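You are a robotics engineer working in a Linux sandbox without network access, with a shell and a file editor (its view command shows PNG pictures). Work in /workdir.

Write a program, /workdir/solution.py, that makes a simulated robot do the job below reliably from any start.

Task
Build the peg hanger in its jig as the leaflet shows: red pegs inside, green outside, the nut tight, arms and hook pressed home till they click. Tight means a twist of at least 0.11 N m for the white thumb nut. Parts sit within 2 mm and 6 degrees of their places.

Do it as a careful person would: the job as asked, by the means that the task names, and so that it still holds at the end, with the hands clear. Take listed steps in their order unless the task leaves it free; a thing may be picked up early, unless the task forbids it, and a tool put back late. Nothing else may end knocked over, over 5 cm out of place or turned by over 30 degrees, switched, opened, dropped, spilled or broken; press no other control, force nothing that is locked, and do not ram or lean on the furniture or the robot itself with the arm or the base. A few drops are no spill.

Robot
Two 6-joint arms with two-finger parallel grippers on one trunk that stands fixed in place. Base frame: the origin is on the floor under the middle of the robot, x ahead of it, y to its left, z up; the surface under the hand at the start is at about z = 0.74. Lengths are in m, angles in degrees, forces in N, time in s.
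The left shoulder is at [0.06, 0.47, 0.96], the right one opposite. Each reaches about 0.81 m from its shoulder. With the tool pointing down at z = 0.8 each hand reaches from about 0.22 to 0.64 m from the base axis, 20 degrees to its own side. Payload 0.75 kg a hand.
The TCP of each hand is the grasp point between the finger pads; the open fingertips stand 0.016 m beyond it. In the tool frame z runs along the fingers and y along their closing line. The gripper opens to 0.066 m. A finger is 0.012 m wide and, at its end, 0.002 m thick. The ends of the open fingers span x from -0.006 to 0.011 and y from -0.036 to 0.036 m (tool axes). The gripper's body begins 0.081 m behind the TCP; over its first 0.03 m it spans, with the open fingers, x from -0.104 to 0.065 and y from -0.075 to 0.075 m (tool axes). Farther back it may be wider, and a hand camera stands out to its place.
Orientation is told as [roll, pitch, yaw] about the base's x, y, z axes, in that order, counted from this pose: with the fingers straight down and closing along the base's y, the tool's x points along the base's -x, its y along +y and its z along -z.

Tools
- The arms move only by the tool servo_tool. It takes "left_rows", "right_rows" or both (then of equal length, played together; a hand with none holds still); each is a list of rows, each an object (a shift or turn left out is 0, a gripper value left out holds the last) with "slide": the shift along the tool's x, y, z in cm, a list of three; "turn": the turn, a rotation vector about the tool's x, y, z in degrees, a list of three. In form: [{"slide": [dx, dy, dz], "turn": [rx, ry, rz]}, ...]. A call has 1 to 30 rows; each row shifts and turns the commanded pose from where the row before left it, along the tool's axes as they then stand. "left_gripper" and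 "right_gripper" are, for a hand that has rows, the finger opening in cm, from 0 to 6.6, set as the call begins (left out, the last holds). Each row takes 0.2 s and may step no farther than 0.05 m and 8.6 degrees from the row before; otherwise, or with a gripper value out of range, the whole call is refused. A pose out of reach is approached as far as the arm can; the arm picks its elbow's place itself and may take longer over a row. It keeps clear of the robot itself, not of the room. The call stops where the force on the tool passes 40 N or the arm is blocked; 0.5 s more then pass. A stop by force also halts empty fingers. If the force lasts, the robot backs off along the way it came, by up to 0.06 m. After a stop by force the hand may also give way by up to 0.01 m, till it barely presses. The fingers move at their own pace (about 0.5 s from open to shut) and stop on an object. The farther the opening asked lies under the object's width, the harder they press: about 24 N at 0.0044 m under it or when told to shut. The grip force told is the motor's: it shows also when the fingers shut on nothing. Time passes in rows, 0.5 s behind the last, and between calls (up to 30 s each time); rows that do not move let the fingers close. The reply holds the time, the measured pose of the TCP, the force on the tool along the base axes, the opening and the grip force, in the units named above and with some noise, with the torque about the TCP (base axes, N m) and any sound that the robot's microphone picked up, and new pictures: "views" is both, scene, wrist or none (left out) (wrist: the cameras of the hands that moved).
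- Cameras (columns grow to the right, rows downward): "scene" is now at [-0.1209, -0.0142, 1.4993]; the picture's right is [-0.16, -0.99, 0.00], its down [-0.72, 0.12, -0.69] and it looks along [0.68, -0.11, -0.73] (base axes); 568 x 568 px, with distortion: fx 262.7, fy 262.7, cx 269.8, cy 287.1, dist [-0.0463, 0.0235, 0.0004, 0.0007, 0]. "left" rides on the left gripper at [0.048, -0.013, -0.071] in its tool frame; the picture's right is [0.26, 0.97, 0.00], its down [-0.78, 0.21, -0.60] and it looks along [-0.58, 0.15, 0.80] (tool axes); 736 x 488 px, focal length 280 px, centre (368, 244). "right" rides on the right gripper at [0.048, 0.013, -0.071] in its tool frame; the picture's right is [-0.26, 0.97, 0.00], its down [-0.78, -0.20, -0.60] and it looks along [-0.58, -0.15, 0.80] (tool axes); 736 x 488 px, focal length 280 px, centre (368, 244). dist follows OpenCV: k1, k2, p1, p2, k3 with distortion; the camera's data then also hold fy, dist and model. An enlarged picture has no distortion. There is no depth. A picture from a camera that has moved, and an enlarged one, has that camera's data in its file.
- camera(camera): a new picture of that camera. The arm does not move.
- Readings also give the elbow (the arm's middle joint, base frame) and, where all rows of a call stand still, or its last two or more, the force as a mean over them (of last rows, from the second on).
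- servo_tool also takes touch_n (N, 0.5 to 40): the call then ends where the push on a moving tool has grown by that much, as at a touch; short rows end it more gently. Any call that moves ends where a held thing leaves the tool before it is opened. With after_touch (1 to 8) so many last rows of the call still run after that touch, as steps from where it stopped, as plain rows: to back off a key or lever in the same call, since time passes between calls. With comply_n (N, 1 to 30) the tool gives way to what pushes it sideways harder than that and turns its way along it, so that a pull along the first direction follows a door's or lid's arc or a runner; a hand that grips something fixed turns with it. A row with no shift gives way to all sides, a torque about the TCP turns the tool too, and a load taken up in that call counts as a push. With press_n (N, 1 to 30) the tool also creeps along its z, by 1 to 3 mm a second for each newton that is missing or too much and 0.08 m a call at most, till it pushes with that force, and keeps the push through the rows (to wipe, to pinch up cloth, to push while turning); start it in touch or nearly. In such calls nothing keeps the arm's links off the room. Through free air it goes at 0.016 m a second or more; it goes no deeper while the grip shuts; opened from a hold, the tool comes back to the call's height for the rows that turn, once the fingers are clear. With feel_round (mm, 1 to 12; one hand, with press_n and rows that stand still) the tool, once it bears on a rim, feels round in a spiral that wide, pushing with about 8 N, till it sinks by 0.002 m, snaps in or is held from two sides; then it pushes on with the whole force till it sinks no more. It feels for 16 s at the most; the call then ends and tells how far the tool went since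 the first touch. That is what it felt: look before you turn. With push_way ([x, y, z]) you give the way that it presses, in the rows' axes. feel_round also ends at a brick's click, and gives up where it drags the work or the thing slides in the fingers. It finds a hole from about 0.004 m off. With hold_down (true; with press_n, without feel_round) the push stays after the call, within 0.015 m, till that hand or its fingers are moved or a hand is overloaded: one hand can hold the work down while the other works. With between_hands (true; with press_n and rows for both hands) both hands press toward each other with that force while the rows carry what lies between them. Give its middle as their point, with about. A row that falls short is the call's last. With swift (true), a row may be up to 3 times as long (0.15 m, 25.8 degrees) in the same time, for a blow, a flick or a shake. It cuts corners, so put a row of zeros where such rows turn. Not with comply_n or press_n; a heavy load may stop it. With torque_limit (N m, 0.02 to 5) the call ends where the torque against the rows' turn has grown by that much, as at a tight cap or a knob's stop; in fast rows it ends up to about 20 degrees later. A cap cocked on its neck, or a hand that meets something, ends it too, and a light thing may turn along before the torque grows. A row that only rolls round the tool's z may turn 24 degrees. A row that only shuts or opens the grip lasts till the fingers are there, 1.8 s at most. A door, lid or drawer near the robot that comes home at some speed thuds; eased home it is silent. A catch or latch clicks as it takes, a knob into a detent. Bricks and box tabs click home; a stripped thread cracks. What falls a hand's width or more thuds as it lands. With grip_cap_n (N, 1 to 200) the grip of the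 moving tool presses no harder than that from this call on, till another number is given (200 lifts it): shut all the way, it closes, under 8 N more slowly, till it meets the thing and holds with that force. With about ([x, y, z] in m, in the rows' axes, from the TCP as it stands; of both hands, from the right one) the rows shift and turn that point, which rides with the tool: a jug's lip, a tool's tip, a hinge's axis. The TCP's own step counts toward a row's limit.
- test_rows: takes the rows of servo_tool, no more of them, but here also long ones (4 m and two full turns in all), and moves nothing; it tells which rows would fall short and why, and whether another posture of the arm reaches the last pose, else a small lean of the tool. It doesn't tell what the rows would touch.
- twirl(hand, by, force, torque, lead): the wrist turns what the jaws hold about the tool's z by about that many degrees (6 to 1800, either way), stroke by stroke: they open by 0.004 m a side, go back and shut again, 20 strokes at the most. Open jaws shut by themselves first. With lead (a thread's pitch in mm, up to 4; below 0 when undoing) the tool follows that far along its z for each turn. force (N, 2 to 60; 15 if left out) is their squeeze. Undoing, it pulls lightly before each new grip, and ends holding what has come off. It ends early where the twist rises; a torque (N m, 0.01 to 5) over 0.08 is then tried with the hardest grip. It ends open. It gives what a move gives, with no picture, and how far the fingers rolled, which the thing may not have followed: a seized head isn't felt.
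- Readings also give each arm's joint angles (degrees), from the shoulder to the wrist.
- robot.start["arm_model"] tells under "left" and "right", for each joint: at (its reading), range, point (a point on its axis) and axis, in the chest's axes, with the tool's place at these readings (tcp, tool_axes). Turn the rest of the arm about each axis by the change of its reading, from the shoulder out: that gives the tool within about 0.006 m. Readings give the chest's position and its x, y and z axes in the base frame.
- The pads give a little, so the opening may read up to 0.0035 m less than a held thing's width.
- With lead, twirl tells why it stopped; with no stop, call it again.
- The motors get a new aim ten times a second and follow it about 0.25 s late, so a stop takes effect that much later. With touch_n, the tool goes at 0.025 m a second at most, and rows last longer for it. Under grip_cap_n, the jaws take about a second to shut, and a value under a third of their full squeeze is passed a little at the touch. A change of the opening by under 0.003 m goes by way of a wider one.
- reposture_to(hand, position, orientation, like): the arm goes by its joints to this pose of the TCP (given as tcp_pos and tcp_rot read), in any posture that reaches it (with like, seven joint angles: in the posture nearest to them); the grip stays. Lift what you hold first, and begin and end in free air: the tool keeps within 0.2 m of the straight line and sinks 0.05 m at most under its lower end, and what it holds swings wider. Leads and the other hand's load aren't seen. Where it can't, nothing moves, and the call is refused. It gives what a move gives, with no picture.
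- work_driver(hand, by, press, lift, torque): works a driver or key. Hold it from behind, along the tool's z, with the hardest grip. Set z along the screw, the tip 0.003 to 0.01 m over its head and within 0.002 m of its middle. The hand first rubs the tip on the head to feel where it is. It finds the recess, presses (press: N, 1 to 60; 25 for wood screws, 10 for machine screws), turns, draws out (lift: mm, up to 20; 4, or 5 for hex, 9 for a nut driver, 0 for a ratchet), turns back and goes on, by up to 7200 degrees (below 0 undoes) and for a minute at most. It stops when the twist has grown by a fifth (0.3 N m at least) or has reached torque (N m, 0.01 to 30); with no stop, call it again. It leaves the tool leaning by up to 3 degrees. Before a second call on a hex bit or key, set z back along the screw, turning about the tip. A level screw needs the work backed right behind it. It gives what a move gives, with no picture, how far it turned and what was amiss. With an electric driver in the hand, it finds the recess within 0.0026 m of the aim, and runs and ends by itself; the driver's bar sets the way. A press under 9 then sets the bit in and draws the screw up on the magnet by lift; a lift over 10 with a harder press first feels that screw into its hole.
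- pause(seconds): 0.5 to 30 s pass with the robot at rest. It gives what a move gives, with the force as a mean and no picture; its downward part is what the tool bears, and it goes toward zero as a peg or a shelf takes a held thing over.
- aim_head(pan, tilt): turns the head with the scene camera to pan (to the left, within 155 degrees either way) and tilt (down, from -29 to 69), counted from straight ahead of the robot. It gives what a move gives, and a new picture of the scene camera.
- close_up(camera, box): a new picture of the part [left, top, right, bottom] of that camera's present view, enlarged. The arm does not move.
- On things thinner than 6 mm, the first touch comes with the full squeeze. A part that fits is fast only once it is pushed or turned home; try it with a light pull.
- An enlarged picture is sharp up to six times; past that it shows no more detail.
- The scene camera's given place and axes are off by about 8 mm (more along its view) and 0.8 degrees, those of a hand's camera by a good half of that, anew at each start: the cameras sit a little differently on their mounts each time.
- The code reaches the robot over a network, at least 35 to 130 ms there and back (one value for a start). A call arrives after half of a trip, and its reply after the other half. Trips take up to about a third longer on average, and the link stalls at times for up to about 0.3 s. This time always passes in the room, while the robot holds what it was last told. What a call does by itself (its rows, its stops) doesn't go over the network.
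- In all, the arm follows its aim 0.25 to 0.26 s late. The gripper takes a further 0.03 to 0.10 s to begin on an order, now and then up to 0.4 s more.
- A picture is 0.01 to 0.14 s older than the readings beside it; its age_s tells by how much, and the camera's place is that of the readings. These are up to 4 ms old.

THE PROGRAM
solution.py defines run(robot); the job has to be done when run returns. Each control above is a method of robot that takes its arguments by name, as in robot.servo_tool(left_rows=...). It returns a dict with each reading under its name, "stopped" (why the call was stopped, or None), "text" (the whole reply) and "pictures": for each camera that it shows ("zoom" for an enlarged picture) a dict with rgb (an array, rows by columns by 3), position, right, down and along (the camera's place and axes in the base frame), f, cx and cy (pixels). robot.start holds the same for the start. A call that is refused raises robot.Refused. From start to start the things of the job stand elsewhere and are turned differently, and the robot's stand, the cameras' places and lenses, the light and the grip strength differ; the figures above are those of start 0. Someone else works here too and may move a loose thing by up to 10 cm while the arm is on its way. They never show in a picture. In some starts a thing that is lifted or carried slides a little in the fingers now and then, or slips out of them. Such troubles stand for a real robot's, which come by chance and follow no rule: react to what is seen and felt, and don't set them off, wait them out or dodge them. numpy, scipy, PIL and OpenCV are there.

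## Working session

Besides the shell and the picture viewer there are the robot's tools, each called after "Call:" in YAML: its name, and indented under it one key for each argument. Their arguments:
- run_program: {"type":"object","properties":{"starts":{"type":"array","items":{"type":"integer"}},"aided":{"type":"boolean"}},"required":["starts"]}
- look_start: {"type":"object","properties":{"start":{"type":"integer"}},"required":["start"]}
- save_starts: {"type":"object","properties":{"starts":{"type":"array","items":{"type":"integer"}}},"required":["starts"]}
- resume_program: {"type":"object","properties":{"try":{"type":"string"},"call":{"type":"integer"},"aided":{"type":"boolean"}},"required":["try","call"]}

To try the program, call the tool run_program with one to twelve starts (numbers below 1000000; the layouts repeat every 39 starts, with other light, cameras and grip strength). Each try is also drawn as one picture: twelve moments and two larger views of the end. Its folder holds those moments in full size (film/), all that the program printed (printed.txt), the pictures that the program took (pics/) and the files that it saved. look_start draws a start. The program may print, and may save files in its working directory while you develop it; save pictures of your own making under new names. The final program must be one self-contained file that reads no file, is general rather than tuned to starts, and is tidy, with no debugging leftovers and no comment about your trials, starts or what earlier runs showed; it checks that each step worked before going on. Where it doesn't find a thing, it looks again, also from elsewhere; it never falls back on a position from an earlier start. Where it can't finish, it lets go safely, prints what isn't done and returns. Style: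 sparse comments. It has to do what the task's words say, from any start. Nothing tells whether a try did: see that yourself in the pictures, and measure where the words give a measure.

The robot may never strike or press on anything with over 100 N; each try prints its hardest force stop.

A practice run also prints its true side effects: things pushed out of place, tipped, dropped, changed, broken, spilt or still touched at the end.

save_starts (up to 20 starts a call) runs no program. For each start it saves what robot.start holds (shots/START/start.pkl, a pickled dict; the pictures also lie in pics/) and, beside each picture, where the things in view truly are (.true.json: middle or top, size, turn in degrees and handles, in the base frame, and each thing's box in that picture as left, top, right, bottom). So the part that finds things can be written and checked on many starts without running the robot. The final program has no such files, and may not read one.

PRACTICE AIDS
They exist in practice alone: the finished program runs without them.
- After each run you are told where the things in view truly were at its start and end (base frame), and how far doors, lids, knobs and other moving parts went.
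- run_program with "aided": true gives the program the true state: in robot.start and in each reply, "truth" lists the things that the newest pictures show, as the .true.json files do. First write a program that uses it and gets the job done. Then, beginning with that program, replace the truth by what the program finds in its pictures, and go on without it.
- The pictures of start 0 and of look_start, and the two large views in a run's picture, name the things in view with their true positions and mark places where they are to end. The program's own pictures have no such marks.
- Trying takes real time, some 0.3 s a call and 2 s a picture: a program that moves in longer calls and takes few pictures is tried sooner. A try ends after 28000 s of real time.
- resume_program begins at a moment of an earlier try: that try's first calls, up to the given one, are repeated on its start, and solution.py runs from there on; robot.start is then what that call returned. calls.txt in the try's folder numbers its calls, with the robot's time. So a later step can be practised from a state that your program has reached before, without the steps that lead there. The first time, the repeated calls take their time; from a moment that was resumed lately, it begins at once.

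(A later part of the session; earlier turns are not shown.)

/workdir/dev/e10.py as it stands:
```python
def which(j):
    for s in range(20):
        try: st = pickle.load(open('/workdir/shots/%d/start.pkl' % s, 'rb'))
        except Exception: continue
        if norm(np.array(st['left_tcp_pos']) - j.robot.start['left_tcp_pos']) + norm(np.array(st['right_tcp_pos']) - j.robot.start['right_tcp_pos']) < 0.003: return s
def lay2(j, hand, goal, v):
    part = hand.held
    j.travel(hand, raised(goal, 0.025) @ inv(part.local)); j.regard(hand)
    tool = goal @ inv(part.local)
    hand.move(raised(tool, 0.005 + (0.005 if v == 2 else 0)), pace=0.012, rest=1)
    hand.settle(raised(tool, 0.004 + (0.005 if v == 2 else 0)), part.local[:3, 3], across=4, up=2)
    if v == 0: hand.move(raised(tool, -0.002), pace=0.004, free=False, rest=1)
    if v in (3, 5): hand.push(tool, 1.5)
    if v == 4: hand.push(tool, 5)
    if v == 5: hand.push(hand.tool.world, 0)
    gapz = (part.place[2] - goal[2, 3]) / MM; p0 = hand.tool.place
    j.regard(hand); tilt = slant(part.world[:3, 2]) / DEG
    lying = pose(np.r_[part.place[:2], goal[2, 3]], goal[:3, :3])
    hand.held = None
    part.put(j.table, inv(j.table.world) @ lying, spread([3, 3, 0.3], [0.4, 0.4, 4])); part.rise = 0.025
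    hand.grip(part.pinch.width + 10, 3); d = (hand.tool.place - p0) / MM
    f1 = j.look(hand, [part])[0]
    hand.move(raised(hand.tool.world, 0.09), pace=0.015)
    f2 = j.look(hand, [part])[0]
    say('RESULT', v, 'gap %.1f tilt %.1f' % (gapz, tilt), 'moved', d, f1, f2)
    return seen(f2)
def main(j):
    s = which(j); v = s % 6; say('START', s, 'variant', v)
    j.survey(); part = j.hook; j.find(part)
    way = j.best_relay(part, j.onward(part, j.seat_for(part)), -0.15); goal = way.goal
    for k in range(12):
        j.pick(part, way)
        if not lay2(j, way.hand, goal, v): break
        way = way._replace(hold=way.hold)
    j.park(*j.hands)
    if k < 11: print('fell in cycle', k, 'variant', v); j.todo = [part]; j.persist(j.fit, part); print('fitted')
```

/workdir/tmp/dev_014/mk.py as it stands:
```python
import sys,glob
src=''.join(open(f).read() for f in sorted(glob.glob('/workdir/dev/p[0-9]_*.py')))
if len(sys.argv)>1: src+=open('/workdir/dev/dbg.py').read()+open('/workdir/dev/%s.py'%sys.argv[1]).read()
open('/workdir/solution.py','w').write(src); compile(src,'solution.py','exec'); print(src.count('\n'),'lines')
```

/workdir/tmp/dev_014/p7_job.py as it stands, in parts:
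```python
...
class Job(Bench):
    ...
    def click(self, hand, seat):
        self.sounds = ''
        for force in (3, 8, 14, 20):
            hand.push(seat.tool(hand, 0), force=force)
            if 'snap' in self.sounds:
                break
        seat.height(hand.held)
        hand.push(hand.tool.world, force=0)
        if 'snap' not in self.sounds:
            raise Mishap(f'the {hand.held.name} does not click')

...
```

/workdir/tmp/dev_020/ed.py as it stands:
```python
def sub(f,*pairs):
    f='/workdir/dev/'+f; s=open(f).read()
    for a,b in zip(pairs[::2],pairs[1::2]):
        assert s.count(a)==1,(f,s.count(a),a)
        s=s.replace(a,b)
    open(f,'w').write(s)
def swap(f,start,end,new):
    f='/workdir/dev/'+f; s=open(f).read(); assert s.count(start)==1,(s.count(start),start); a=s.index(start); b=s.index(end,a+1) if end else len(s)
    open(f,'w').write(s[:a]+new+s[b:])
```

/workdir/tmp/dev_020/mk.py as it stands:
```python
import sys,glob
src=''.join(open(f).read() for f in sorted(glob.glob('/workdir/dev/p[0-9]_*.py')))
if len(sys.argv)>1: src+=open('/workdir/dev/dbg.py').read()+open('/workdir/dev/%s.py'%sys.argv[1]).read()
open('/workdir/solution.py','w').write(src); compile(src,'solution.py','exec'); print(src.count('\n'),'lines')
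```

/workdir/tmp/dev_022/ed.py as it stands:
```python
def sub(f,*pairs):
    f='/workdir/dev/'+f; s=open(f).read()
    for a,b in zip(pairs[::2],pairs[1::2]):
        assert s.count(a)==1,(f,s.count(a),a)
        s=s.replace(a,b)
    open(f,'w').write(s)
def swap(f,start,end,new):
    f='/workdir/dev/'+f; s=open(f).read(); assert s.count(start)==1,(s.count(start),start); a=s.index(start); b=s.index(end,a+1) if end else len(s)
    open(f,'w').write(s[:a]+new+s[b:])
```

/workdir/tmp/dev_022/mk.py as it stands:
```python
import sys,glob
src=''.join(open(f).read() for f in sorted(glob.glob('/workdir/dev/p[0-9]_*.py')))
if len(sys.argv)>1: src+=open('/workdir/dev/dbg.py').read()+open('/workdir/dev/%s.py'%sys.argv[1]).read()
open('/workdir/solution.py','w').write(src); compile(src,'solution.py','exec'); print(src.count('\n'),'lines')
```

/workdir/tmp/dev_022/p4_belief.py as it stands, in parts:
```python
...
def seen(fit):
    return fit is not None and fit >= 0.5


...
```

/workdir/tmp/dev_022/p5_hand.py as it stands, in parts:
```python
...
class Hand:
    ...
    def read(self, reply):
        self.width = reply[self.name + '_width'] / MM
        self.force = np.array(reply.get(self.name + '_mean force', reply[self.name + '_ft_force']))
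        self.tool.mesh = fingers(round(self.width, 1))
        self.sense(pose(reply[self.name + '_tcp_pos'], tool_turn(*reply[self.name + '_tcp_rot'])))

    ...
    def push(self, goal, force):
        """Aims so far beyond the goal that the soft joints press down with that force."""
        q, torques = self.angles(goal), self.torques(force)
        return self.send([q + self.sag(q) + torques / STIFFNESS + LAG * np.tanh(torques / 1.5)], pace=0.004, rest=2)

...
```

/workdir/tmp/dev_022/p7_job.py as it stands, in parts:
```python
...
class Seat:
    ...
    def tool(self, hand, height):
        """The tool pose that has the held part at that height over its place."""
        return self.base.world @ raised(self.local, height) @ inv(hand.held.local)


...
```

Call:
run_program:
  starts: [0,1,2,3,4,5,6,7,8,9,10,11]

```text
start 0: the program ran to its end; ended at 284 s after 275 calls; force stops 0; side effects: none; picture: runs/023_start0/film.png
truly, at the start (base frame, m): white hanger arm middle [0.619, 0.249, 0.759], turned -1.0 degrees; red hanging peg middle [0.511, -0.37, 0.792], turned -91.0 degrees; green hanging peg middle [0.591, -0.371, 0.792], turned -91.0 degrees; white hanger arm middle [0.618, 0.189, 0.759], turned -1.0 degrees; red hanging peg middle [0.511, -0.42, 0.792], turned -91.0 degrees; green hanging peg middle [0.591, -0.421, 0.792], turned -91.0 degrees; white hanger arm middle [0.617, 0.129, 0.759], turned -1.0 degrees; red hanging peg middle [0.51, -0.47, 0.792], turned -91.0 degrees; green hanging peg middle [0.59, -0.471, 0.792], turned -91.0 degrees; white hanger arm middle [0.616, 0.069, 0.759], turned -1.0 degrees; red hanging peg middle [0.51, -0.52, 0.792], turned -91.0 degrees; green hanging peg middle [0.59, -0.521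, 0.792], turned -91.0 degrees; purple cover disc middle [0.501, 0.241, 0.754], turned 89.0 degrees; white thumb nut middle [0.499, 0.161, 0.755], turned 89.0 degrees; purple swivel hook middle [0.498, 0.081, 0.795], turned -91.0 degrees; orange t-shirt middle [0.611, 0.479, 0.775], its own corners (two of the hem, then the upper outer ends) [[0.583, 0.445, 0.746], [0.594, 0.503, 0.745], [0.579, 0.565, 0.745], [0.648, 0.431, 0.745]], the middle of its top edge [0.627, 0.535, 0.766], 20% lying open
truly, at the end (base frame, m): white hanger arm middle [0.619, 0.249, 0.759], turned -1.0 degrees; red hanging peg middle [0.511, -0.37, 0.792], turned -91.0 degrees; green hanging peg middle [0.591, -0.371, 0.792], turned -91.0 degrees; white hanger arm middle [0.618, 0.189, 0.759], turned -1.0 degrees; red hanging peg middle [0.511, -0.42, 0.792], turned -91.0 degrees; green hanging peg middle [0.591, -0.421, 0.792], turned -91.0 degrees; white hanger arm middle [0.617, 0.129, 0.759], turned -1.0 degrees; red hanging peg middle [0.51, -0.47, 0.792], turned -91.0 degrees; green hanging peg middle [0.59, -0.471, 0.792], turned -91.0 degrees; white hanger arm middle [0.616, 0.069, 0.759], turned -1.0 degrees; red hanging peg middle [0.51, -0.52, 0.792], turned -91.0 degrees; green hanging peg middle [0.59, -0.521, 0.792], turned -91.0 degrees; purple cover disc middle [0.5, 0.242, 0.754], turned 89.0 degrees; white thumb nut middle [0.499, 0.162, 0.755], turned 89.0 degrees; purple swivel hook middle [0.335, -0.091, 0.786], turned -61.0 degrees; dish cloth middle [0.316, 0.494, 0.74], its own corners [[0.189, 0.624, 0.741], [0.184, 0.375, 0.741], [0.437, 0.368, 0.741], [0.441, 0.617, 0.741]], 100% lying open

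start 1: the program ran to its end; ended at 302 s after 281 calls; force stops 0; side effects: none; picture: runs/023_start1/film.png
truly, at the start (base frame, m): white hanger arm middle [0.616, 0.241, 0.759], turned 2.0 degrees; red hanging peg middle [0.52, -0.376, 0.792], turned -90.0 degrees; green hanging peg middle [0.6, -0.376, 0.792], turned -90.0 degrees; white hanger arm middle [0.618, 0.181, 0.759], turned 2.0 degrees; red hanging peg middle [0.52, -0.426, 0.792], turned -90.0 degrees; green hanging peg middle [0.6, -0.426, 0.792], turned -90.0 degrees; white hanger arm middle [0.619, 0.121, 0.759], turned 2.0 degrees; red hanging peg middle [0.52, -0.476, 0.792], turned -90.0 degrees; green hanging peg middle [0.6, -0.476, 0.792], turned -90.0 degrees; white hanger arm middle [0.621, 0.061, 0.759], turned 2.0 degrees; red hanging peg middle [0.519, -0.526, 0.792], turned -90.0 degrees; green hanging peg middle [0.599, -0.526, 0.792], turned -90.0 degrees; purple cover disc middle [0.498, 0.227, 0.754], turned 92.0 degrees; white thumb nut middle [0.5, 0.147, 0.755], turned 92.0 degrees; purple swivel hook middle [0.502, 0.067, 0.795], turned -88.0 degrees; peg board middle [0.57, -0.451, 0.777], turned -90.0 degrees
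truly, at the end (base frame, m): white hanger arm middle [0.615, 0.241, 0.759], turned 1.0 degrees; red hanging peg middle [0.52, -0.376, 0.792], turned -90.0 degrees; green hanging peg middle [0.6, -0.376, 0.792], turned -90.0 degrees; white hanger arm middle [0.617, 0.181, 0.759], turned 1.0 degrees; red hanging peg middle [0.52, -0.426, 0.792], turned -90.0 degrees; green hanging peg middle [0.6, -0.426, 0.792], turned -90.0 degrees; white hanger arm middle [0.619, 0.121, 0.759], turned 2.0 degrees; red hanging peg middle [0.52, -0.476, 0.792], turned -90.0 degrees; green hanging peg middle [0.6, -0.476, 0.792], turned -90.0 degrees; white hanger arm middle [0.62, 0.061, 0.759], turned 2.0 degrees; red hanging peg middle [0.519, -0.526, 0.792], turned -90.0 degrees; green hanging peg middle [0.599, -0.526, 0.792], turned -90.0 degrees; purple cover disc middle [0.497, 0.228, 0.754], turned 91.0 degrees; white thumb nut middle [0.499, 0.148, 0.755], turned 92.0 degrees; purple swivel hook middle [0.333, -0.095, 0.786], turned -60.0 degrees; dish cloth middle [0.316, 0.494, 0.74], its own corners [[0.189, 0.624, 0.741], [0.184, 0.375, 0.741], [0.437, 0.368, 0.741], [0.441, 0.617, 0.741]], 100% lying open

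start 2: the program ran to its end; ended at 312 s after 288 calls; force stops 0; side effects: none; picture: runs/023_start2/film.png
truly, at the start (base frame, m): white hanger arm middle [0.62, 0.255, 0.759], turned -4.0 degrees; red hanging peg middle [0.521, -0.367, 0.792], turned -94.0 degrees; green hanging peg middle [0.601, -0.374, 0.792], turned -94.0 degrees; white hanger arm middle [0.615, 0.195, 0.759], turned -4.0 degrees; red hanging peg middle [0.517, -0.417, 0.792], turned -94.0 degrees; green hanging peg middle [0.597, -0.423, 0.792], turned -94.0 degrees; white hanger arm middle [0.611, 0.135, 0.759], turned -4.0 degrees; red hanging peg middle [0.513, -0.467, 0.792], turned -94.0 degrees; green hanging peg middle [0.593, -0.473, 0.792], turned -94.0 degrees; white hanger arm middle [0.607, 0.075, 0.759], turned -4.0 degrees; red hanging peg middle [0.509, -0.517, 0.792], turned -94.0 degrees; green hanging peg middle [0.589, -0.523, 0.792], turned -94.0 degrees; purple cover disc middle [0.501, 0.253, 0.754], turned 86.0 degrees; white thumb nut middle [0.495, 0.174, 0.755], turned 86.0 degrees; purple swivel hook middle [0.489, 0.094, 0.795], turned -94.0 degrees; orange t-shirt middle [0.611, 0.479, 0.775], its own corners (two of the hem, then the upper outer ends) [[0.583, 0.445, 0.746], [0.594, 0.503, 0.745], [0.579, 0.565, 0.745], [0.648, 0.431, 0.745]], the middle of its top edge [0.627, 0.535, 0.766], 20% lying open
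truly, at the end (base frame, m): white hanger arm middle [0.62, 0.255, 0.759], turned -4.0 degrees; red hanging peg middle [0.521, -0.367, 0.792], turned -94.0 degrees; green hanging peg middle [0.601, -0.374, 0.792], turned -94.0 degrees; white hanger arm middle [0.615, 0.195, 0.759], turned -4.0 degrees; red hanging peg middle [0.517, -0.417, 0.792], turned -94.0 degrees; green hanging peg middle [0.597, -0.423, 0.792], turned -94.0 degrees; white hanger arm middle [0.611, 0.135, 0.759], turned -4.0 degrees; red hanging peg middle [0.513, -0.467, 0.792], turned -94.0 degrees; green hanging peg middle [0.593, -0.473, 0.792], turned -94.0 degrees; white hanger arm middle [0.606, 0.075, 0.759], turned -4.0 degrees; red hanging peg middle [0.509, -0.517, 0.792], turned -94.0 degrees; green hanging peg middle [0.589, -0.523, 0.792], turned -94.0 degrees; purple cover disc middle [0.501, 0.254, 0.754], turned 86.0 degrees; white thumb nut middle [0.495, 0.174, 0.755], turned 86.0 degrees; purple swivel hook middle [0.328, -0.093, 0.786], turned -61.0 degrees; dish cloth middle [0.316, 0.494, 0.74], its own corners [[0.189, 0.624, 0.741], [0.184, 0.375, 0.741], [0.437, 0.368, 0.741], [0.441, 0.617, 0.741]], 100% lying open

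start 3: the program ran to its end; ended at 76 s after 59 calls; force stops 0; side effects: hanger hook is still touched; picture: runs/023_start3/film.png
truly, at the start (base frame, m): white hanger arm middle [0.614, 0.245, 0.759], turned 0.0 degrees; red hanging peg middle [0.524, -0.375, 0.792], turned -89.0 degrees; green hanging peg middle [0.604, -0.374, 0.792], turned -89.0 degrees; white hanger arm middle [0.614, 0.185, 0.759], turned 0.0 degrees; red hanging peg middle [0.525, -0.425, 0.792], turned -89.0 degrees; green hanging peg middle [0.605, -0.424, 0.792], turned -89.0 degrees; white hanger arm middle [0.614, 0.125, 0.759], turned 0.0 degrees; red hanging peg middle [0.525, -0.475, 0.792], turned -89.0 degrees; green hanging peg middle [0.605, -0.474, 0.792], turned -89.0 degrees; white hanger arm middle [0.614, 0.065, 0.759], turned 0.0 degrees; red hanging peg middle [0.526, -0.525, 0.792], turned -89.0 degrees; green hanging peg middle [0.606, -0.524, 0.792], turned -89.0 degrees; purple cover disc middle [0.495, 0.235, 0.754], turned 90.0 degrees; white thumb nut middle [0.495, 0.155, 0.755], turned 90.0 degrees; purple swivel hook middle [0.495, 0.075, 0.795], turned -90.0 degrees; purple hanger hub middle [0.555, -0.15, 0.84], turned -90.0 degrees
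truly, at the end (base frame, m): white hanger arm middle [0.614, 0.245, 0.759], turned 0.0 degrees; red hanging peg middle [0.524, -0.375, 0.792], turned -89.0 degrees; green hanging peg middle [0.604, -0.374, 0.792], turned -89.0 degrees; white hanger arm middle [0.614, 0.185, 0.759], turned 0.0 degrees; red hanging peg middle [0.525, -0.425, 0.792], turned -89.0 degrees; green hanging peg middle [0.605, -0.424, 0.792], turned -89.0 degrees; white hanger arm middle [0.614, 0.125, 0.759], turned 0.0 degrees; red hanging peg middle [0.525, -0.475, 0.792], turned -89.0 degrees; green hanging peg middle [0.605, -0.474, 0.792], turned -89.0 degrees; white hanger arm middle [0.614, 0.065, 0.759], turned 0.0 degrees; red hanging peg middle [0.526, -0.525, 0.792], turned -89.0 degrees; green hanging peg middle [0.606, -0.524, 0.792], turned -89.0 degrees; purple cover disc middle [0.495, 0.235, 0.754], turned 90.0 degrees; white thumb nut middle [0.495, 0.155, 0.755], turned 90.0 degrees; purple swivel hook middle [0.333, -0.082, 0.787], turned -59.0 degrees; hanger jig middle [0.555, -0.15, 0.785], turned -90.0 degrees
59 TypeError: 'float' object is not subscriptable

start 4: the program ran to its end; ended at 76 s after 60 calls; force stops 0; side effects: hanger hook is still touched; picture: runs/023_start4/film.png
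truly, at the start (base frame, m): white hanger arm middle [0.62, 0.239, 0.759], turned -2.0 degrees; red hanging peg middle [0.524, -0.384, 0.792], turned -93.0 degrees; green hanging peg middle [0.604, -0.389, 0.792], turned -93.0 degrees; white hanger arm middle [0.618, 0.179, 0.759], turned -2.0 degrees; red hanging peg middle [0.522, -0.434, 0.792], turned -93.0 degrees; green hanging peg middle [0.601, -0.439, 0.792], turned -93.0 degrees; white hanger arm middle [0.616, 0.119, 0.759], turned -2.0 degrees; red hanging peg middle [0.519, -0.484, 0.792], turned -93.0 degrees; green hanging peg middle [0.599, -0.489, 0.792], turned -93.0 degrees; white hanger arm middle [0.613, 0.059, 0.759], turned -2.0 degrees; red hanging peg middle [0.516, -0.534, 0.792], turned -93.0 degrees; green hanging peg middle [0.596, -0.538, 0.792], turned -93.0 degrees; purple cover disc middle [0.502, 0.233, 0.754], turned 88.0 degrees; white thumb nut middle [0.498, 0.153, 0.755], turned 88.0 degrees; purple swivel hook middle [0.495, 0.073, 0.795], turned -92.0 degrees; purple hanger hub middle [0.555, -0.15, 0.84], turned -90.0 degrees
truly, at the end (base frame, m): white hanger arm middle [0.62, 0.239, 0.759], turned -2.0 degrees; red hanging peg middle [0.524, -0.384, 0.792], turned -93.0 degrees; green hanging peg middle [0.604, -0.389, 0.792], turned -93.0 degrees; white hanger arm middle [0.618, 0.179, 0.759], turned -2.0 degrees; red hanging peg middle [0.522, -0.434, 0.792], turned -93.0 degrees; green hanging peg middle [0.601, -0.439, 0.792], turned -93.0 degrees; white hanger arm middle [0.615, 0.119, 0.759], turned -2.0 degrees; red hanging peg middle [0.519, -0.484, 0.792], turned -93.0 degrees; green hanging peg middle [0.599, -0.489, 0.792], turned -93.0 degrees;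 white hanger arm middle [0.613, 0.059, 0.759], turned -2.0 degrees; red hanging peg middle [0.516, -0.534, 0.792], turned -93.0 degrees; green hanging peg middle [0.596, -0.538, 0.792], turned -93.0 degrees; purple cover disc middle [0.501, 0.234, 0.754], turned 88.0 degrees; white thumb nut middle [0.498, 0.154, 0.755], turned 88.0 degrees; purple swivel hook middle [0.333, -0.088, 0.786], turned -60.0 degrees; hanger jig middle [0.555, -0.15, 0.785], turned -90.0 degrees
60 TypeError: 'int' object is not subscriptable

start 5: the program ran to its end; ended at 79 s after 63 calls; force stops 0; side effects: hanger hook is still touched; picture: runs/023_start5/film.png
truly, at the start (base frame, m): white hanger arm middle [0.614, 0.245, 0.759], turned 0.0 degrees; red hanging peg middle [0.522, -0.377, 0.792], turned -94.0 degrees; green hanging peg middle [0.602, -0.383, 0.792], turned -94.0 degrees; white hanger arm middle [0.614, 0.185, 0.759], turned 0.0 degrees; red hanging peg middle [0.518, -0.427, 0.792], turned -94.0 degrees; green hanging peg middle [0.598, -0.433, 0.792], turned -94.0 degrees; white hanger arm middle [0.614, 0.125, 0.759], turned 0.0 degrees; red hanging peg middle [0.514, -0.477, 0.792], turned -94.0 degrees; green hanging peg middle [0.594, -0.483, 0.792], turned -94.0 degrees; white hanger arm middle [0.614, 0.065, 0.759], turned 0.0 degrees; red hanging peg middle [0.511, -0.527, 0.792], turned -94.0 degrees; green hanging peg middle [0.59, -0.533, 0.792], turned -94.0 degrees; purple cover disc middle [0.495, 0.235, 0.754], turned 90.0 degrees; white thumb nut middle [0.495, 0.155, 0.755], turned 90.0 degrees; purple swivel hook middle [0.495, 0.075, 0.795], turned -90.0 degrees; purple hanger hub middle [0.555, -0.15, 0.84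], turned -90.0 degrees
truly, at the end (base frame, m): white hanger arm middle [0.614, 0.245, 0.759], turned 0.0 degrees; red hanging peg middle [0.522, -0.377, 0.792], turned -94.0 degrees; green hanging peg middle [0.602, -0.383, 0.792], turned -94.0 degrees; white hanger arm middle [0.614, 0.185, 0.759], turned 0.0 degrees; red hanging peg middle [0.518, -0.427, 0.792], turned -94.0 degrees; green hanging peg middle [0.598, -0.433, 0.792], turned -94.0 degrees; white hanger arm middle [0.614, 0.125, 0.759], turned 0.0 degrees; red hanging peg middle [0.514, -0.477, 0.792], turned -94.0 degrees; green hanging peg middle [0.594, -0.483, 0.792], turned -94.0 degrees; white hanger arm middle [0.614, 0.065, 0.759], turned 0.0 degrees; red hanging peg middle [0.511, -0.527, 0.792], turned -94.0 degrees; green hanging peg middle [0.59, -0.533, 0.792], turned -94.0 degrees; purple cover disc middle [0.495, 0.235, 0.754], turned 90.0 degrees; white thumb nut middle [0.495, 0.155, 0.755], turned 90.0 degrees; purple swivel hook middle [0.335, -0.084, 0.792], turned -60.0 degrees; hanger jig middle [0.555, -0.15, 0.785], turned -90.0 degrees
63 TypeError: 'float' object is not subscriptable

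start 6: the program ran to its end; ended at 320 s after 287 calls; force stops 0; side effects: none; picture: runs/023_start6/film.png
truly, at the start (base frame, m): white hanger arm middle [0.614, 0.245, 0.759], turned 0.0 degrees; red hanging peg middle [0.526, -0.369, 0.792], turned -91.0 degrees; green hanging peg middle [0.606, -0.37, 0.792], turned -91.0 degrees; white hanger arm middle [0.614, 0.185, 0.759], turned 0.0 degrees; red hanging peg middle [0.526, -0.419, 0.792], turned -91.0 degrees; green hanging peg middle [0.606, -0.42, 0.792], turned -91.0 degrees; white hanger arm middle [0.614, 0.125, 0.759], turned 0.0 degrees; red hanging peg middle [0.525, -0.469, 0.792], turned -91.0 degrees; green hanging peg middle [0.605, -0.47, 0.792], turned -91.0 degrees; white hanger arm middle [0.614, 0.065, 0.759], turned 0.0 degrees; red hanging peg middle [0.524, -0.519, 0.792], turned -91.0 degrees; green hanging peg middle [0.604, -0.52, 0.792], turned -91.0 degrees; purple cover disc middle [0.495, 0.235, 0.754], turned 90.0 degrees; white thumb nut middle [0.495, 0.155, 0.755], turned 90.0 degrees; purple swivel hook middle [0.495, 0.075, 0.795], turned -90.0 degrees; arm board middle [0.575, 0.155, 0.75], turned -90.0 degrees
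truly, at the end (base frame, m): white hanger arm middle [0.613, 0.246, 0.759], turned -1.0 degrees; red hanging peg middle [0.526, -0.369, 0.792], turned -91.0 degrees; green hanging peg middle [0.606, -0.37, 0.792], turned -91.0 degrees; white hanger arm middle [0.612, 0.186, 0.759], turned -1.0 degrees; red hanging peg middle [0.526, -0.419, 0.792], turned -91.0 degrees; green hanging peg middle [0.606, -0.42, 0.792], turned -91.0 degrees; white hanger arm middle [0.612, 0.126, 0.759], turned 0.0 degrees; red hanging peg middle [0.525, -0.469, 0.792], turned -91.0 degrees; green hanging peg middle [0.605, -0.47, 0.792], turned -91.0 degrees; white hanger arm middle [0.612, 0.066, 0.759], turned 0.0 degrees; red hanging peg middle [0.524, -0.519, 0.792], turned -91.0 degrees; green hanging peg middle [0.604, -0.52, 0.792], turned -91.0 degrees; purple cover disc middle [0.494, 0.237, 0.754], turned 89.0 degrees; white thumb nut middle [0.494, 0.157, 0.755], turned 89.0 degrees; purple swivel hook middle [0.325, -0.098, 0.786], turned -61.0 degrees; dish cloth middle [0.316, 0.494, 0.74], its own corners [[0.189, 0.624, 0.741], [0.184, 0.375, 0.741], [0.437, 0.368, 0.741], [0.441, 0.617, 0.741]], 100% lying open

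start 7: the program ran to its end; ended at 281 s after 269 calls; force stops 0; side effects: none; picture: runs/023_start7/film.png
truly, at the start (base frame, m): white hanger arm middle [0.614, 0.245, 0.759], turned 0.0 degrees; red hanging peg middle [0.506, -0.384, 0.792], turned -86.0 degrees; green hanging peg middle [0.586, -0.378, 0.792], turned -86.0 degrees; white hanger arm middle [0.614, 0.185, 0.759], turned 0.0 degrees; red hanging peg middle [0.51, -0.434, 0.792], turned -86.0 degrees; green hanging peg middle [0.59, -0.427, 0.792], turned -86.0 degrees; white hanger arm middle [0.614, 0.125, 0.759], turned 0.0 degrees; red hanging peg middle [0.514, -0.483, 0.792], turned -86.0 degrees; green hanging peg middle [0.594, -0.477, 0.792], turned -86.0 degrees; white hanger arm middle [0.614, 0.065, 0.759], turned 0.0 degrees; red hanging peg middle [0.518, -0.533, 0.792], turned -86.0 degrees; green hanging peg middle [0.598, -0.527, 0.792], turned -86.0 degrees; purple cover disc middle [0.495, 0.235, 0.754], turned 90.0 degrees; white thumb nut middle [0.495, 0.155, 0.755], turned 90.0 degrees; purple swivel hook middle [0.495, 0.075, 0.795], turned -90.0 degrees; peg board middle [0.562, -0.455, 0.777], turned -86.0 degrees
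truly, at the end (base frame, m): white hanger arm middle [0.614, 0.245, 0.759], turned 0.0 degrees; red hanging peg middle [0.506, -0.384, 0.792], turned -86.0 degrees; green hanging peg middle [0.586, -0.378, 0.792], turned -86.0 degrees; white hanger arm middle [0.614, 0.185, 0.759], turned 0.0 degrees; red hanging peg middle [0.51, -0.434, 0.792], turned -86.0 degrees; green hanging peg middle [0.59, -0.427, 0.792], turned -86.0 degrees; white hanger arm middle [0.614, 0.125, 0.759], turned 0.0 degrees; red hanging peg middle [0.514, -0.483, 0.792], turned -86.0 degrees; green hanging peg middle [0.594, -0.477, 0.792], turned -86.0 degrees; white hanger arm middle [0.614, 0.065, 0.759], turned 0.0 degrees; red hanging peg middle [0.518, -0.533, 0.792], turned -86.0 degrees; green hanging peg middle [0.598, -0.527, 0.792], turned -86.0 degrees; purple cover disc middle [0.495, 0.235, 0.754], turned 90.0 degrees; white thumb nut middle [0.495, 0.155, 0.755], turned 90.0 degrees; purple swivel hook middle [0.354, -0.123, 0.76], turned -57.0 degrees; dish cloth middle [0.316, 0.494, 0.74], its own corners [[0.189, 0.624, 0.741], [0.184, 0.375, 0.741], [0.437, 0.368, 0.741], [0.441, 0.617, 0.741]], 100% lying open
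265 Stopped the hook is not where it was

start 8: the program ran to its end; ended at 284 s after 268 calls; force stops 0; side effects: none; picture: runs/023_start8/film.png
truly, at the start (base frame, m): white hanger arm middle [0.616, 0.254, 0.759], turned -3.0 degrees; red hanging peg middle [0.52, -0.377, 0.792], turned -89.0 degrees; green hanging peg middle [0.6, -0.376, 0.792], turned -89.0 degrees; white hanger arm middle [0.613, 0.194, 0.759], turned -3.0 degrees; red hanging peg middle [0.521, -0.427, 0.792], turned -89.0 degrees; green hanging peg middle [0.601, -0.426, 0.792], turned -89.0 degrees; white hanger arm middle [0.61, 0.134, 0.759], turned -3.0 degrees; red hanging peg middle [0.522, -0.477, 0.792], turned -89.0 degrees; green hanging peg middle [0.602, -0.476, 0.792], turned -89.0 degrees; white hanger arm middle [0.608, 0.074, 0.759], turned -3.0 degrees; red hanging peg middle [0.524, -0.527, 0.792], turned -89.0 degrees; green hanging peg middle [0.604, -0.526, 0.792], turned -89.0 degrees; purple cover disc middle [0.497, 0.249, 0.754], turned 87.0 degrees; white thumb nut middle [0.494, 0.169, 0.755], turned 87.0 degrees; purple swivel hook middle [0.49, 0.089, 0.795], turned -93.0 degrees; peg board middle [0.572, -0.451, 0.777], turned -89.0 degrees
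truly, at the end (base frame, m): white hanger arm middle [0.616, 0.254, 0.759], turned -3.0 degrees; red hanging peg middle [0.52, -0.377, 0.792], turned -89.0 degrees; green hanging peg middle [0.6, -0.376, 0.792], turned -89.0 degrees; white hanger arm middle [0.613, 0.194, 0.759], turned -3.0 degrees; red hanging peg middle [0.521, -0.427, 0.792], turned -89.0 degrees; green hanging peg middle [0.601, -0.426, 0.792], turned -89.0 degrees; white hanger arm middle [0.61, 0.134, 0.759], turned -3.0 degrees; red hanging peg middle [0.522, -0.477, 0.792], turned -89.0 degrees; green hanging peg middle [0.602, -0.476, 0.792], turned -89.0 degrees; white hanger arm middle [0.608, 0.074, 0.759], turned -3.0 degrees; red hanging peg middle [0.524, -0.527, 0.792], turned -89.0 degrees; green hanging peg middle [0.604, -0.526, 0.792], turned -89.0 degrees; purple cover disc middle [0.497, 0.249, 0.754], turned 87.0 degrees; white thumb nut middle [0.494, 0.169, 0.755], turned 87.0 degrees; purple swivel hook middle [0.326, -0.091, 0.786], turned -60.0 degrees; dish cloth middle [0.316, 0.494, 0.74], its own corners [[0.188, 0.624, 0.741], [0.184, 0.375, 0.741], [0.437, 0.368, 0.741], [0.441, 0.618, 0.741]], 100% lying open

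start 9: the program ran to its end; ended at 74 s after 60 calls; force stops 0; side effects: hanger hook is still touched; picture: runs/023_start9/film.png
truly, at the start (base frame, m): white hanger arm middle [0.609, 0.245, 0.759], turned 3.0 degrees; red hanging peg middle [0.519, -0.38, 0.792], turned -86.0 degrees; green hanging peg middle [0.598, -0.374, 0.792], turned -86.0 degrees; white hanger arm middle [0.612, 0.185, 0.759], turned 3.0 degrees; red hanging peg middle [0.522, -0.43, 0.792], turned -86.0 degrees; green hanging peg middle [0.602, -0.424, 0.792], turned -86.0 degrees; white hanger arm middle [0.615, 0.125, 0.759], turned 3.0 degrees; red hanging peg middle [0.526, -0.48, 0.792], turned -86.0 degrees; green hanging peg middle [0.606, -0.474, 0.792], turned -86.0 degrees; white hanger arm middle [0.619, 0.065, 0.759], turned 3.0 degrees; red hanging peg middle [0.53, -0.53, 0.792], turned -86.0 degrees; green hanging peg middle [0.61, -0.524, 0.792], turned -86.0 degrees; purple cover disc middle [0.491, 0.229, 0.754], turned 93.0 degrees; white thumb nut middle [0.496, 0.149, 0.755], turned 93.0 degrees; purple swivel hook middle [0.5, 0.069, 0.795], turned -87.0 degrees; arm board middle [0.575, 0.153, 0.75], turned -87.0 degrees
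truly, at the end (base frame, m): white hanger arm middle [0.609, 0.245, 0.759], turned 3.0 degrees; red hanging peg middle [0.519, -0.38, 0.792], turned -86.0 degrees; green hanging peg middle [0.598, -0.374, 0.792], turned -86.0 degrees; white hanger arm middle [0.612, 0.185, 0.759], turned 3.0 degrees; red hanging peg middle [0.522, -0.43, 0.792], turned -86.0 degrees; green hanging peg middle [0.602, -0.424, 0.792], turned -86.0 degrees; white hanger arm middle [0.615, 0.125, 0.759], turned 3.0 degrees; red hanging peg middle [0.526, -0.48, 0.792], turned -86.0 degrees; green hanging peg middle [0.606, -0.474, 0.792], turned -86.0 degrees; white hanger arm middle [0.619, 0.065, 0.759], turned 3.0 degrees; red hanging peg middle [0.53, -0.53, 0.792], turned -86.0 degrees; green hanging peg middle [0.61, -0.524, 0.792], turned -86.0 degrees; purple cover disc middle [0.491, 0.229, 0.754], turned 93.0 degrees; white thumb nut middle [0.496, 0.149, 0.755], turned 93.0 degrees; purple swivel hook middle [0.331, -0.093, 0.787], turned -60.0 degrees; hanger jig middle [0.555, -0.15, 0.785], turned -90.0 degrees
60 TypeError: 'float' object is not subscriptable

start 10: the program ran to its end; ended at 71 s after 59 calls; force stops 0; side effects: hanger hook is still touched; picture: runs/023_start10/film.png
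truly, at the start (base frame, m): white hanger arm middle [0.621, 0.273, 0.759], turned 0.0 degrees; red hanging peg middle [0.519, -0.387, 0.792], turned -89.0 degrees; green hanging peg middle [0.599, -0.386, 0.792], turned -89.0 degrees; white hanger arm middle [0.621, 0.213, 0.759], turned 0.0 degrees; red hanging peg middle [0.519, -0.437, 0.792], turned -89.0 degrees; green hanging peg middle [0.599, -0.436, 0.792], turned -89.0 degrees; white hanger arm middle [0.621, 0.153, 0.759], turned 0.0 degrees; red hanging peg middle [0.52, -0.487, 0.792], turned -89.0 degrees; green hanging peg middle [0.6, -0.486, 0.792], turned -89.0 degrees; white hanger arm middle [0.621, 0.093, 0.759], turned 0.0 degrees; red hanging peg middle [0.521, -0.537, 0.792], turned -89.0 degrees; green hanging peg middle [0.601, -0.536, 0.792], turned -89.0 degrees; purple cover disc middle [0.503, 0.263, 0.754], turned 90.0 degrees; white thumb nut middle [0.503, 0.183, 0.755], turned 90.0 degrees; purple swivel hook middle [0.503, 0.103, 0.795], turned -90.0 degrees; peg board middle [0.57, -0.461, 0.777], turned -89.0 degrees
truly, at the end (base frame, m): white hanger arm middle [0.621, 0.274, 0.759], turned 0.0 degrees; red hanging peg middle [0.519, -0.387, 0.792], turned -89.0 degrees; green hanging peg middle [0.599, -0.386, 0.792], turned -89.0 degrees; white hanger arm middle [0.621, 0.214, 0.759], turned 0.0 degrees; red hanging peg middle [0.519, -0.437, 0.792], turned -89.0 degrees; green hanging peg middle [0.599, -0.436, 0.792], turned -89.0 degrees; white hanger arm middle [0.62, 0.154, 0.759], turned 0.0 degrees; red hanging peg middle [0.52, -0.487, 0.792], turned -89.0 degrees; green hanging peg middle [0.6, -0.486, 0.792], turned -89.0 degrees; white hanger arm middle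 [0.62, 0.094, 0.759], turned 0.0 degrees; red hanging peg middle [0.521, -0.537, 0.792], turned -89.0 degrees; green hanging peg middle [0.601, -0.536, 0.792], turned -89.0 degrees; purple cover disc middle [0.502, 0.264, 0.754], turned 90.0 degrees; white thumb nut middle [0.502, 0.184, 0.755], turned 90.0 degrees; purple swivel hook middle [0.328, -0.091, 0.787], turned -60.0 degrees; hanger jig middle [0.555, -0.15, 0.785], turned -90.0 degrees
59 TypeError: 'int' object is not subscriptable

start 11: the program ran to its end; ended at 74 s after 59 calls; force stops 0; side effects: hanger hook is still touched; hanger hook does not stay where it was left; picture: runs/023_start11/film.png
truly, at the start (base frame, m): white hanger arm middle [0.613, 0.245, 0.759], turned 0.0 degrees; red hanging peg middle [0.523, -0.378, 0.792], turned -95.0 degrees; green hanging peg middle [0.603, -0.385, 0.792], turned -95.0 degrees; white hanger arm middle [0.613, 0.185, 0.759], turned 0.0 degrees; red hanging peg middle [0.519, -0.428, 0.792], turned -95.0 degrees; green hanging peg middle [0.598, -0.435, 0.792], turned -95.0 degrees; white hanger arm middle [0.613, 0.125, 0.759], turned 0.0 degrees; red hanging peg middle [0.515, -0.478, 0.792], turned -95.0 degrees; green hanging peg middle [0.594, -0.485, 0.792], turned -95.0 degrees; white hanger arm middle [0.613, 0.065, 0.759], turned 0.0 degrees; red hanging peg middle [0.51, -0.528, 0.792], turned -95.0 degrees; green hanging peg middle [0.59, -0.535, 0.792], turned -95.0 degrees; purple cover disc middle [0.495, 0.235, 0.754], turned 90.0 degrees; white thumb nut middle [0.495, 0.155, 0.755], turned 90.0 degrees; purple swivel hook middle [0.495, 0.075, 0.795], turned -90.0 degrees; arm board middle [0.575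, 0.155, 0.75], turned -90.0 degrees
truly, at the end (base frame, m): white hanger arm middle [0.613, 0.245, 0.759], turned 0.0 degrees; red hanging peg middle [0.523, -0.378, 0.792], turned -95.0 degrees; green hanging peg middle [0.603, -0.385, 0.792], turned -95.0 degrees; white hanger arm middle [0.613, 0.185, 0.759], turned 0.0 degrees; red hanging peg middle [0.519, -0.428, 0.792], turned -95.0 degrees; green hanging peg middle [0.598, -0.435, 0.792], turned -95.0 degrees; white hanger arm middle [0.613, 0.125, 0.759], turned 0.0 degrees; red hanging peg middle [0.515, -0.478, 0.792], turned -95.0 degrees; green hanging peg middle [0.594, -0.485, 0.792], turned -95.0 degrees; white hanger arm middle [0.614, 0.065, 0.759], turned 0.0 degrees; red hanging peg middle [0.51, -0.528, 0.792], turned -95.0 degrees; green hanging peg middle [0.59, -0.535, 0.792], turned -95.0 degrees; purple cover disc middle [0.495, 0.235, 0.754], turned 90.0 degrees; white thumb nut middle [0.495, 0.155, 0.755], turned 90.0 degrees; purple swivel hook middle [0.329, -0.093, 0.79], turned -60.0 degrees; hanger jig middle [0.555, -0.15, 0.785], turned -90.0 degrees
59 TypeError: 'float' object is not subscriptable
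```

```bash
cd /workdir; for s in 0 1 2 6 7 8; do grep RESULT runs/023_start$s/trace.txt | awk '{printf "%s ",$5} END{print ""}'; done; awk '$1>=240' runs/023_start7/trace.txt | grep -v " est " | cut -c1-160
```

```text
1.7 1.5 0.6 0.5 0.7 3.0 0.3 0.5 0.2 0.3 1.5 1.0 
3.2 3.2 3.3 2.1 3.7 3.7 5.0 3.5 5.4 2.7 2.3 5.9 
8.1 8.3 10.5 8.9 9.0 10.9 7.6 7.1 10.7 11.0 10.4 8.9 
1.2 0.0 0.3 2.7 1.9 1.4 0.2 1.3 0.4 0.1 2.7 -0.0 
3.5 4.7 4.9 5.5 2.1 3.9 5.5 2.9 5.0 5.3 5.0 
9.9 10.0 8.5 7.0 9.2 7.7 9.5 10.6 10.4 11.0 9.9 8.8 
 240 left trim  at [332.  -91.2 769.2]  w 18.3 F [-0.6  2.1  1.1] Tz -0.01 asked [ 1.3 -1.3 -2.2]
 240 left settle True at [332.  -91.2 769.2] err [ 1.5 -0.6  1.3] mm [-0.4 -0.4  0. ] deg w 18.3 F [-0.6  2.1  1.1] Tz -0.01 
 241    see left hook 0.94 [ 0.  -0.2  0. ] mm [ 0.3 -0.   0.1] deg 
 242 left grip  at [331.7 -92.2 769. ]  w 29.4 F [ 0.6 -1.1  1.2] Tz 0.04 
 243    see left hook 0.94 [0.  0.1 0.2] mm [-0.  -0.1  0. ] deg 
 244 left move  at [330.9 -91.7 855.1] err [-0.8  0.5 -4. ] mm [ 0.5  0.4 -0.1] deg w 29.4 F [ 0.7 -1.9 -2.6] Tz -0.06 
 245    see left hook 0.98 [-0.3  0.5 -0.5] mm [ 0.   0.1 -0. ] deg 
 245 RESULT 1 gap 5.3 tilt 0.3 moved [-0.3 -1.  -0.2] 0.9424460431654677 0.9836065573770492
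 245 PLAN hook Carry 1.9 left at [331.4 -90.7 740.2] w 19 pick lean 16 yaw -60 goal [330.  -90.  740.1] yaw -60 lean 16
 245 >> PICK hook 
 246 left move  at [331.6 -88.5 816.9] err [0.1 2.3 4.1] mm [-0.   0.3  0.2] deg w 65.9 F [ 0.3 -0.5  1.5] Tz 0.06 
 246 >> SEIZE hook left   
 247    see left hook 0.97 [ 0.1 -0.  -0.4] mm [-0.  0.  0.] deg 
 248 left move  at [332.9 -89.  780.5] err [ 1.5  1.7 -2.3] mm [0.4 0.1 0.2] deg w 33.0 F [-3.8  7.8  1.5] Tz 0.00 
 249    see left hook 0.89 [ 0.2 -0.2  0.7] mm [ 0. -0. -0.] deg 
 250 left move  at [334.4 -92.8 764.1] err [ 2.9 -2.1  1.4] mm [-0.6 -0.3  0.1] deg w 33.0 F [ 0.7 -2.2  1.4] Tz 0.04 
 251 left trim  at [332.7 -91.4 763. ]  w 33.0 F [ 0.6 -2.4 -0.3] Tz -0.00 asked [-2.9  2.2 -1.4]
 251 left settle True at [332.7 -91.4 763. ] err [ 1.1 -0.8  0.3] mm [-0.2  0.1 -0. ] deg w 33.0 F [ 0.6 -2.4 -0.3] Tz -0.00 
 252 left grip  at [332.2 -91.  762.3]  w 18.3 F [ 1.4 -3.1  2.3] Tz 0.02 
 253 left move  at [331.2 -90.  785.6] err [-0.9  1.  -1.7] mm [ 0.2  0.2 -0.1] deg w 18.3 F [ 1.1 -2.6 -3.3] Tz -0.06 
 254    see left hook 0.96 [-0.1  0.2  0.2] mm [ 0.1  0.  -0.3] deg 
 255 left move  at [332.3 -89.  784.7] err [ 2.1  1.4 -2.6] mm [0.  0.2 0.4] deg w 18.3 F [ 4.1 -7.7 -2.4] Tz 0.05 
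 256    see left hook 0.96 [ 0. -0.  0.] mm [ 0.1 -0.   0.1] deg 
 257 left move  at [332.9 -89.5 769.7] err [2.7 0.8 2.3] mm [-0.   0.1  0.5] deg w 18.3 F [-3.   6.1  1.6] Tz 0.04 
 258 left trim  at [331.2 -91.1 767.4]  w 18.3 F [0.1 0.9 0.9] Tz -0.07 asked [-2.7 -0.8 -3.3]
 258 left settle True at [331.2 -91.1 767.4] err [ 1.2 -0.9  1. ] mm [-0.5 -0.2  0. ] deg w 18.3 F [0.1 0.9 0.9] Tz -0.07 
 259    see left hook 0.96 [ 0.  -0.  -0.2] mm [-0.   0.1 -0.1] deg 
 260 left grip  at [330.3 -90.9 766.9]  w 29.3 F [-0.   0.3  1.5] Tz -0.06 
 261    see left hook 0.39 [0. 0. 0.] mm [0. 0. 0.] deg TRIED [0.39, 0.37, 0.47]
 262 left move  at [330.8 -92.  857.3] err [ 0.8 -1.1  0.3] mm [-0.2 -0.2 -0.1] deg w 29.3 F [ 0.7 -2.5 -2.8] Tz -0.02 
 263    see left hook 0.53 [-1.8  3.   2.9] mm [ 0.6  1.1 -0.9] deg TRIED [0.53, 0.52, 0.49]
 263 RESULT 1 gap 5.0 tilt 0.5 moved [-0.9  0.2 -0.5] 0.3937007874015748 0.5288461538461539
 263 PLAN hook Carry 1.9 left at [332.2 -94.6 740.3] w 19 pick lean 15 yaw -59 goal [330.  -90.  740.1] yaw -60 lean 16
 263 >> PICK hook 
 264 left move  at [334.3 -96.  814.4] err [ 1.9 -1.1  1.4] mm [-0.3 -0.2  0.5] deg w 65.9 F [-3.7  8.2  0.5] Tz 0.05 
 264 >> SEIZE hook left   
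 265    see left hook 0.44 [0. 0. 0.] mm [0. 0. 0.] deg TRIED [0.44, 0.46, 0.38]
 265 PRINT Stopped the hook is not where it was
 266 left grip  at [334.4 -96.1 814.5]  w 65.9 F [-3.9  8.   0.7] Tz 0.05 
 268 left move  at [ 339.1  497.4 1010.6] err [-0.7 -0.9  0.4] mm [ 0.2 -0.3 -0.4] deg w 65.9 F [ 3.6 -0.4  0.9] Tz -0.05 
 269 right grip  at [ 337.9 -500.7 1011.9]  w 65.9 F [ 0.1  0.  -0.3] Tz -0.01 
 269    left offsets [ 0.3 -0.4  0.8 -1.5  0.1 -1.5] mount [-0.7  2.9  7.4] mm [-0.  -0.2 -0.4] deg
 269    right offsets [ 0.4 -0.1  0.2 -0.5  1.   1.4] mount [-8.5  4.5  1.4] mm [-0.2 -0.1  0.3] deg
 269 wall 249.90110182762146 cpu 24.784165455
```

```bash
cd /workdir/dev; python3 - <<'E'
exec(open('ed.py').read())
sub('e10.py','hand.push(tool, 1.5)','hand.push(tool, force=1.5)','hand.push(tool, 5)','hand.push(tool, force=4)','hand.push(hand.tool.world, 0)','hand.push(hand.tool.world, force=0)','v = s % 6','v = (3, 4, 5)[s % 3]','return seen(f2)','return (f2 or 0) > 0.7','range(12)','range(20)','k < 11','k < 19')
E
python3 mk.py e10
```

```text
2032 lines
```

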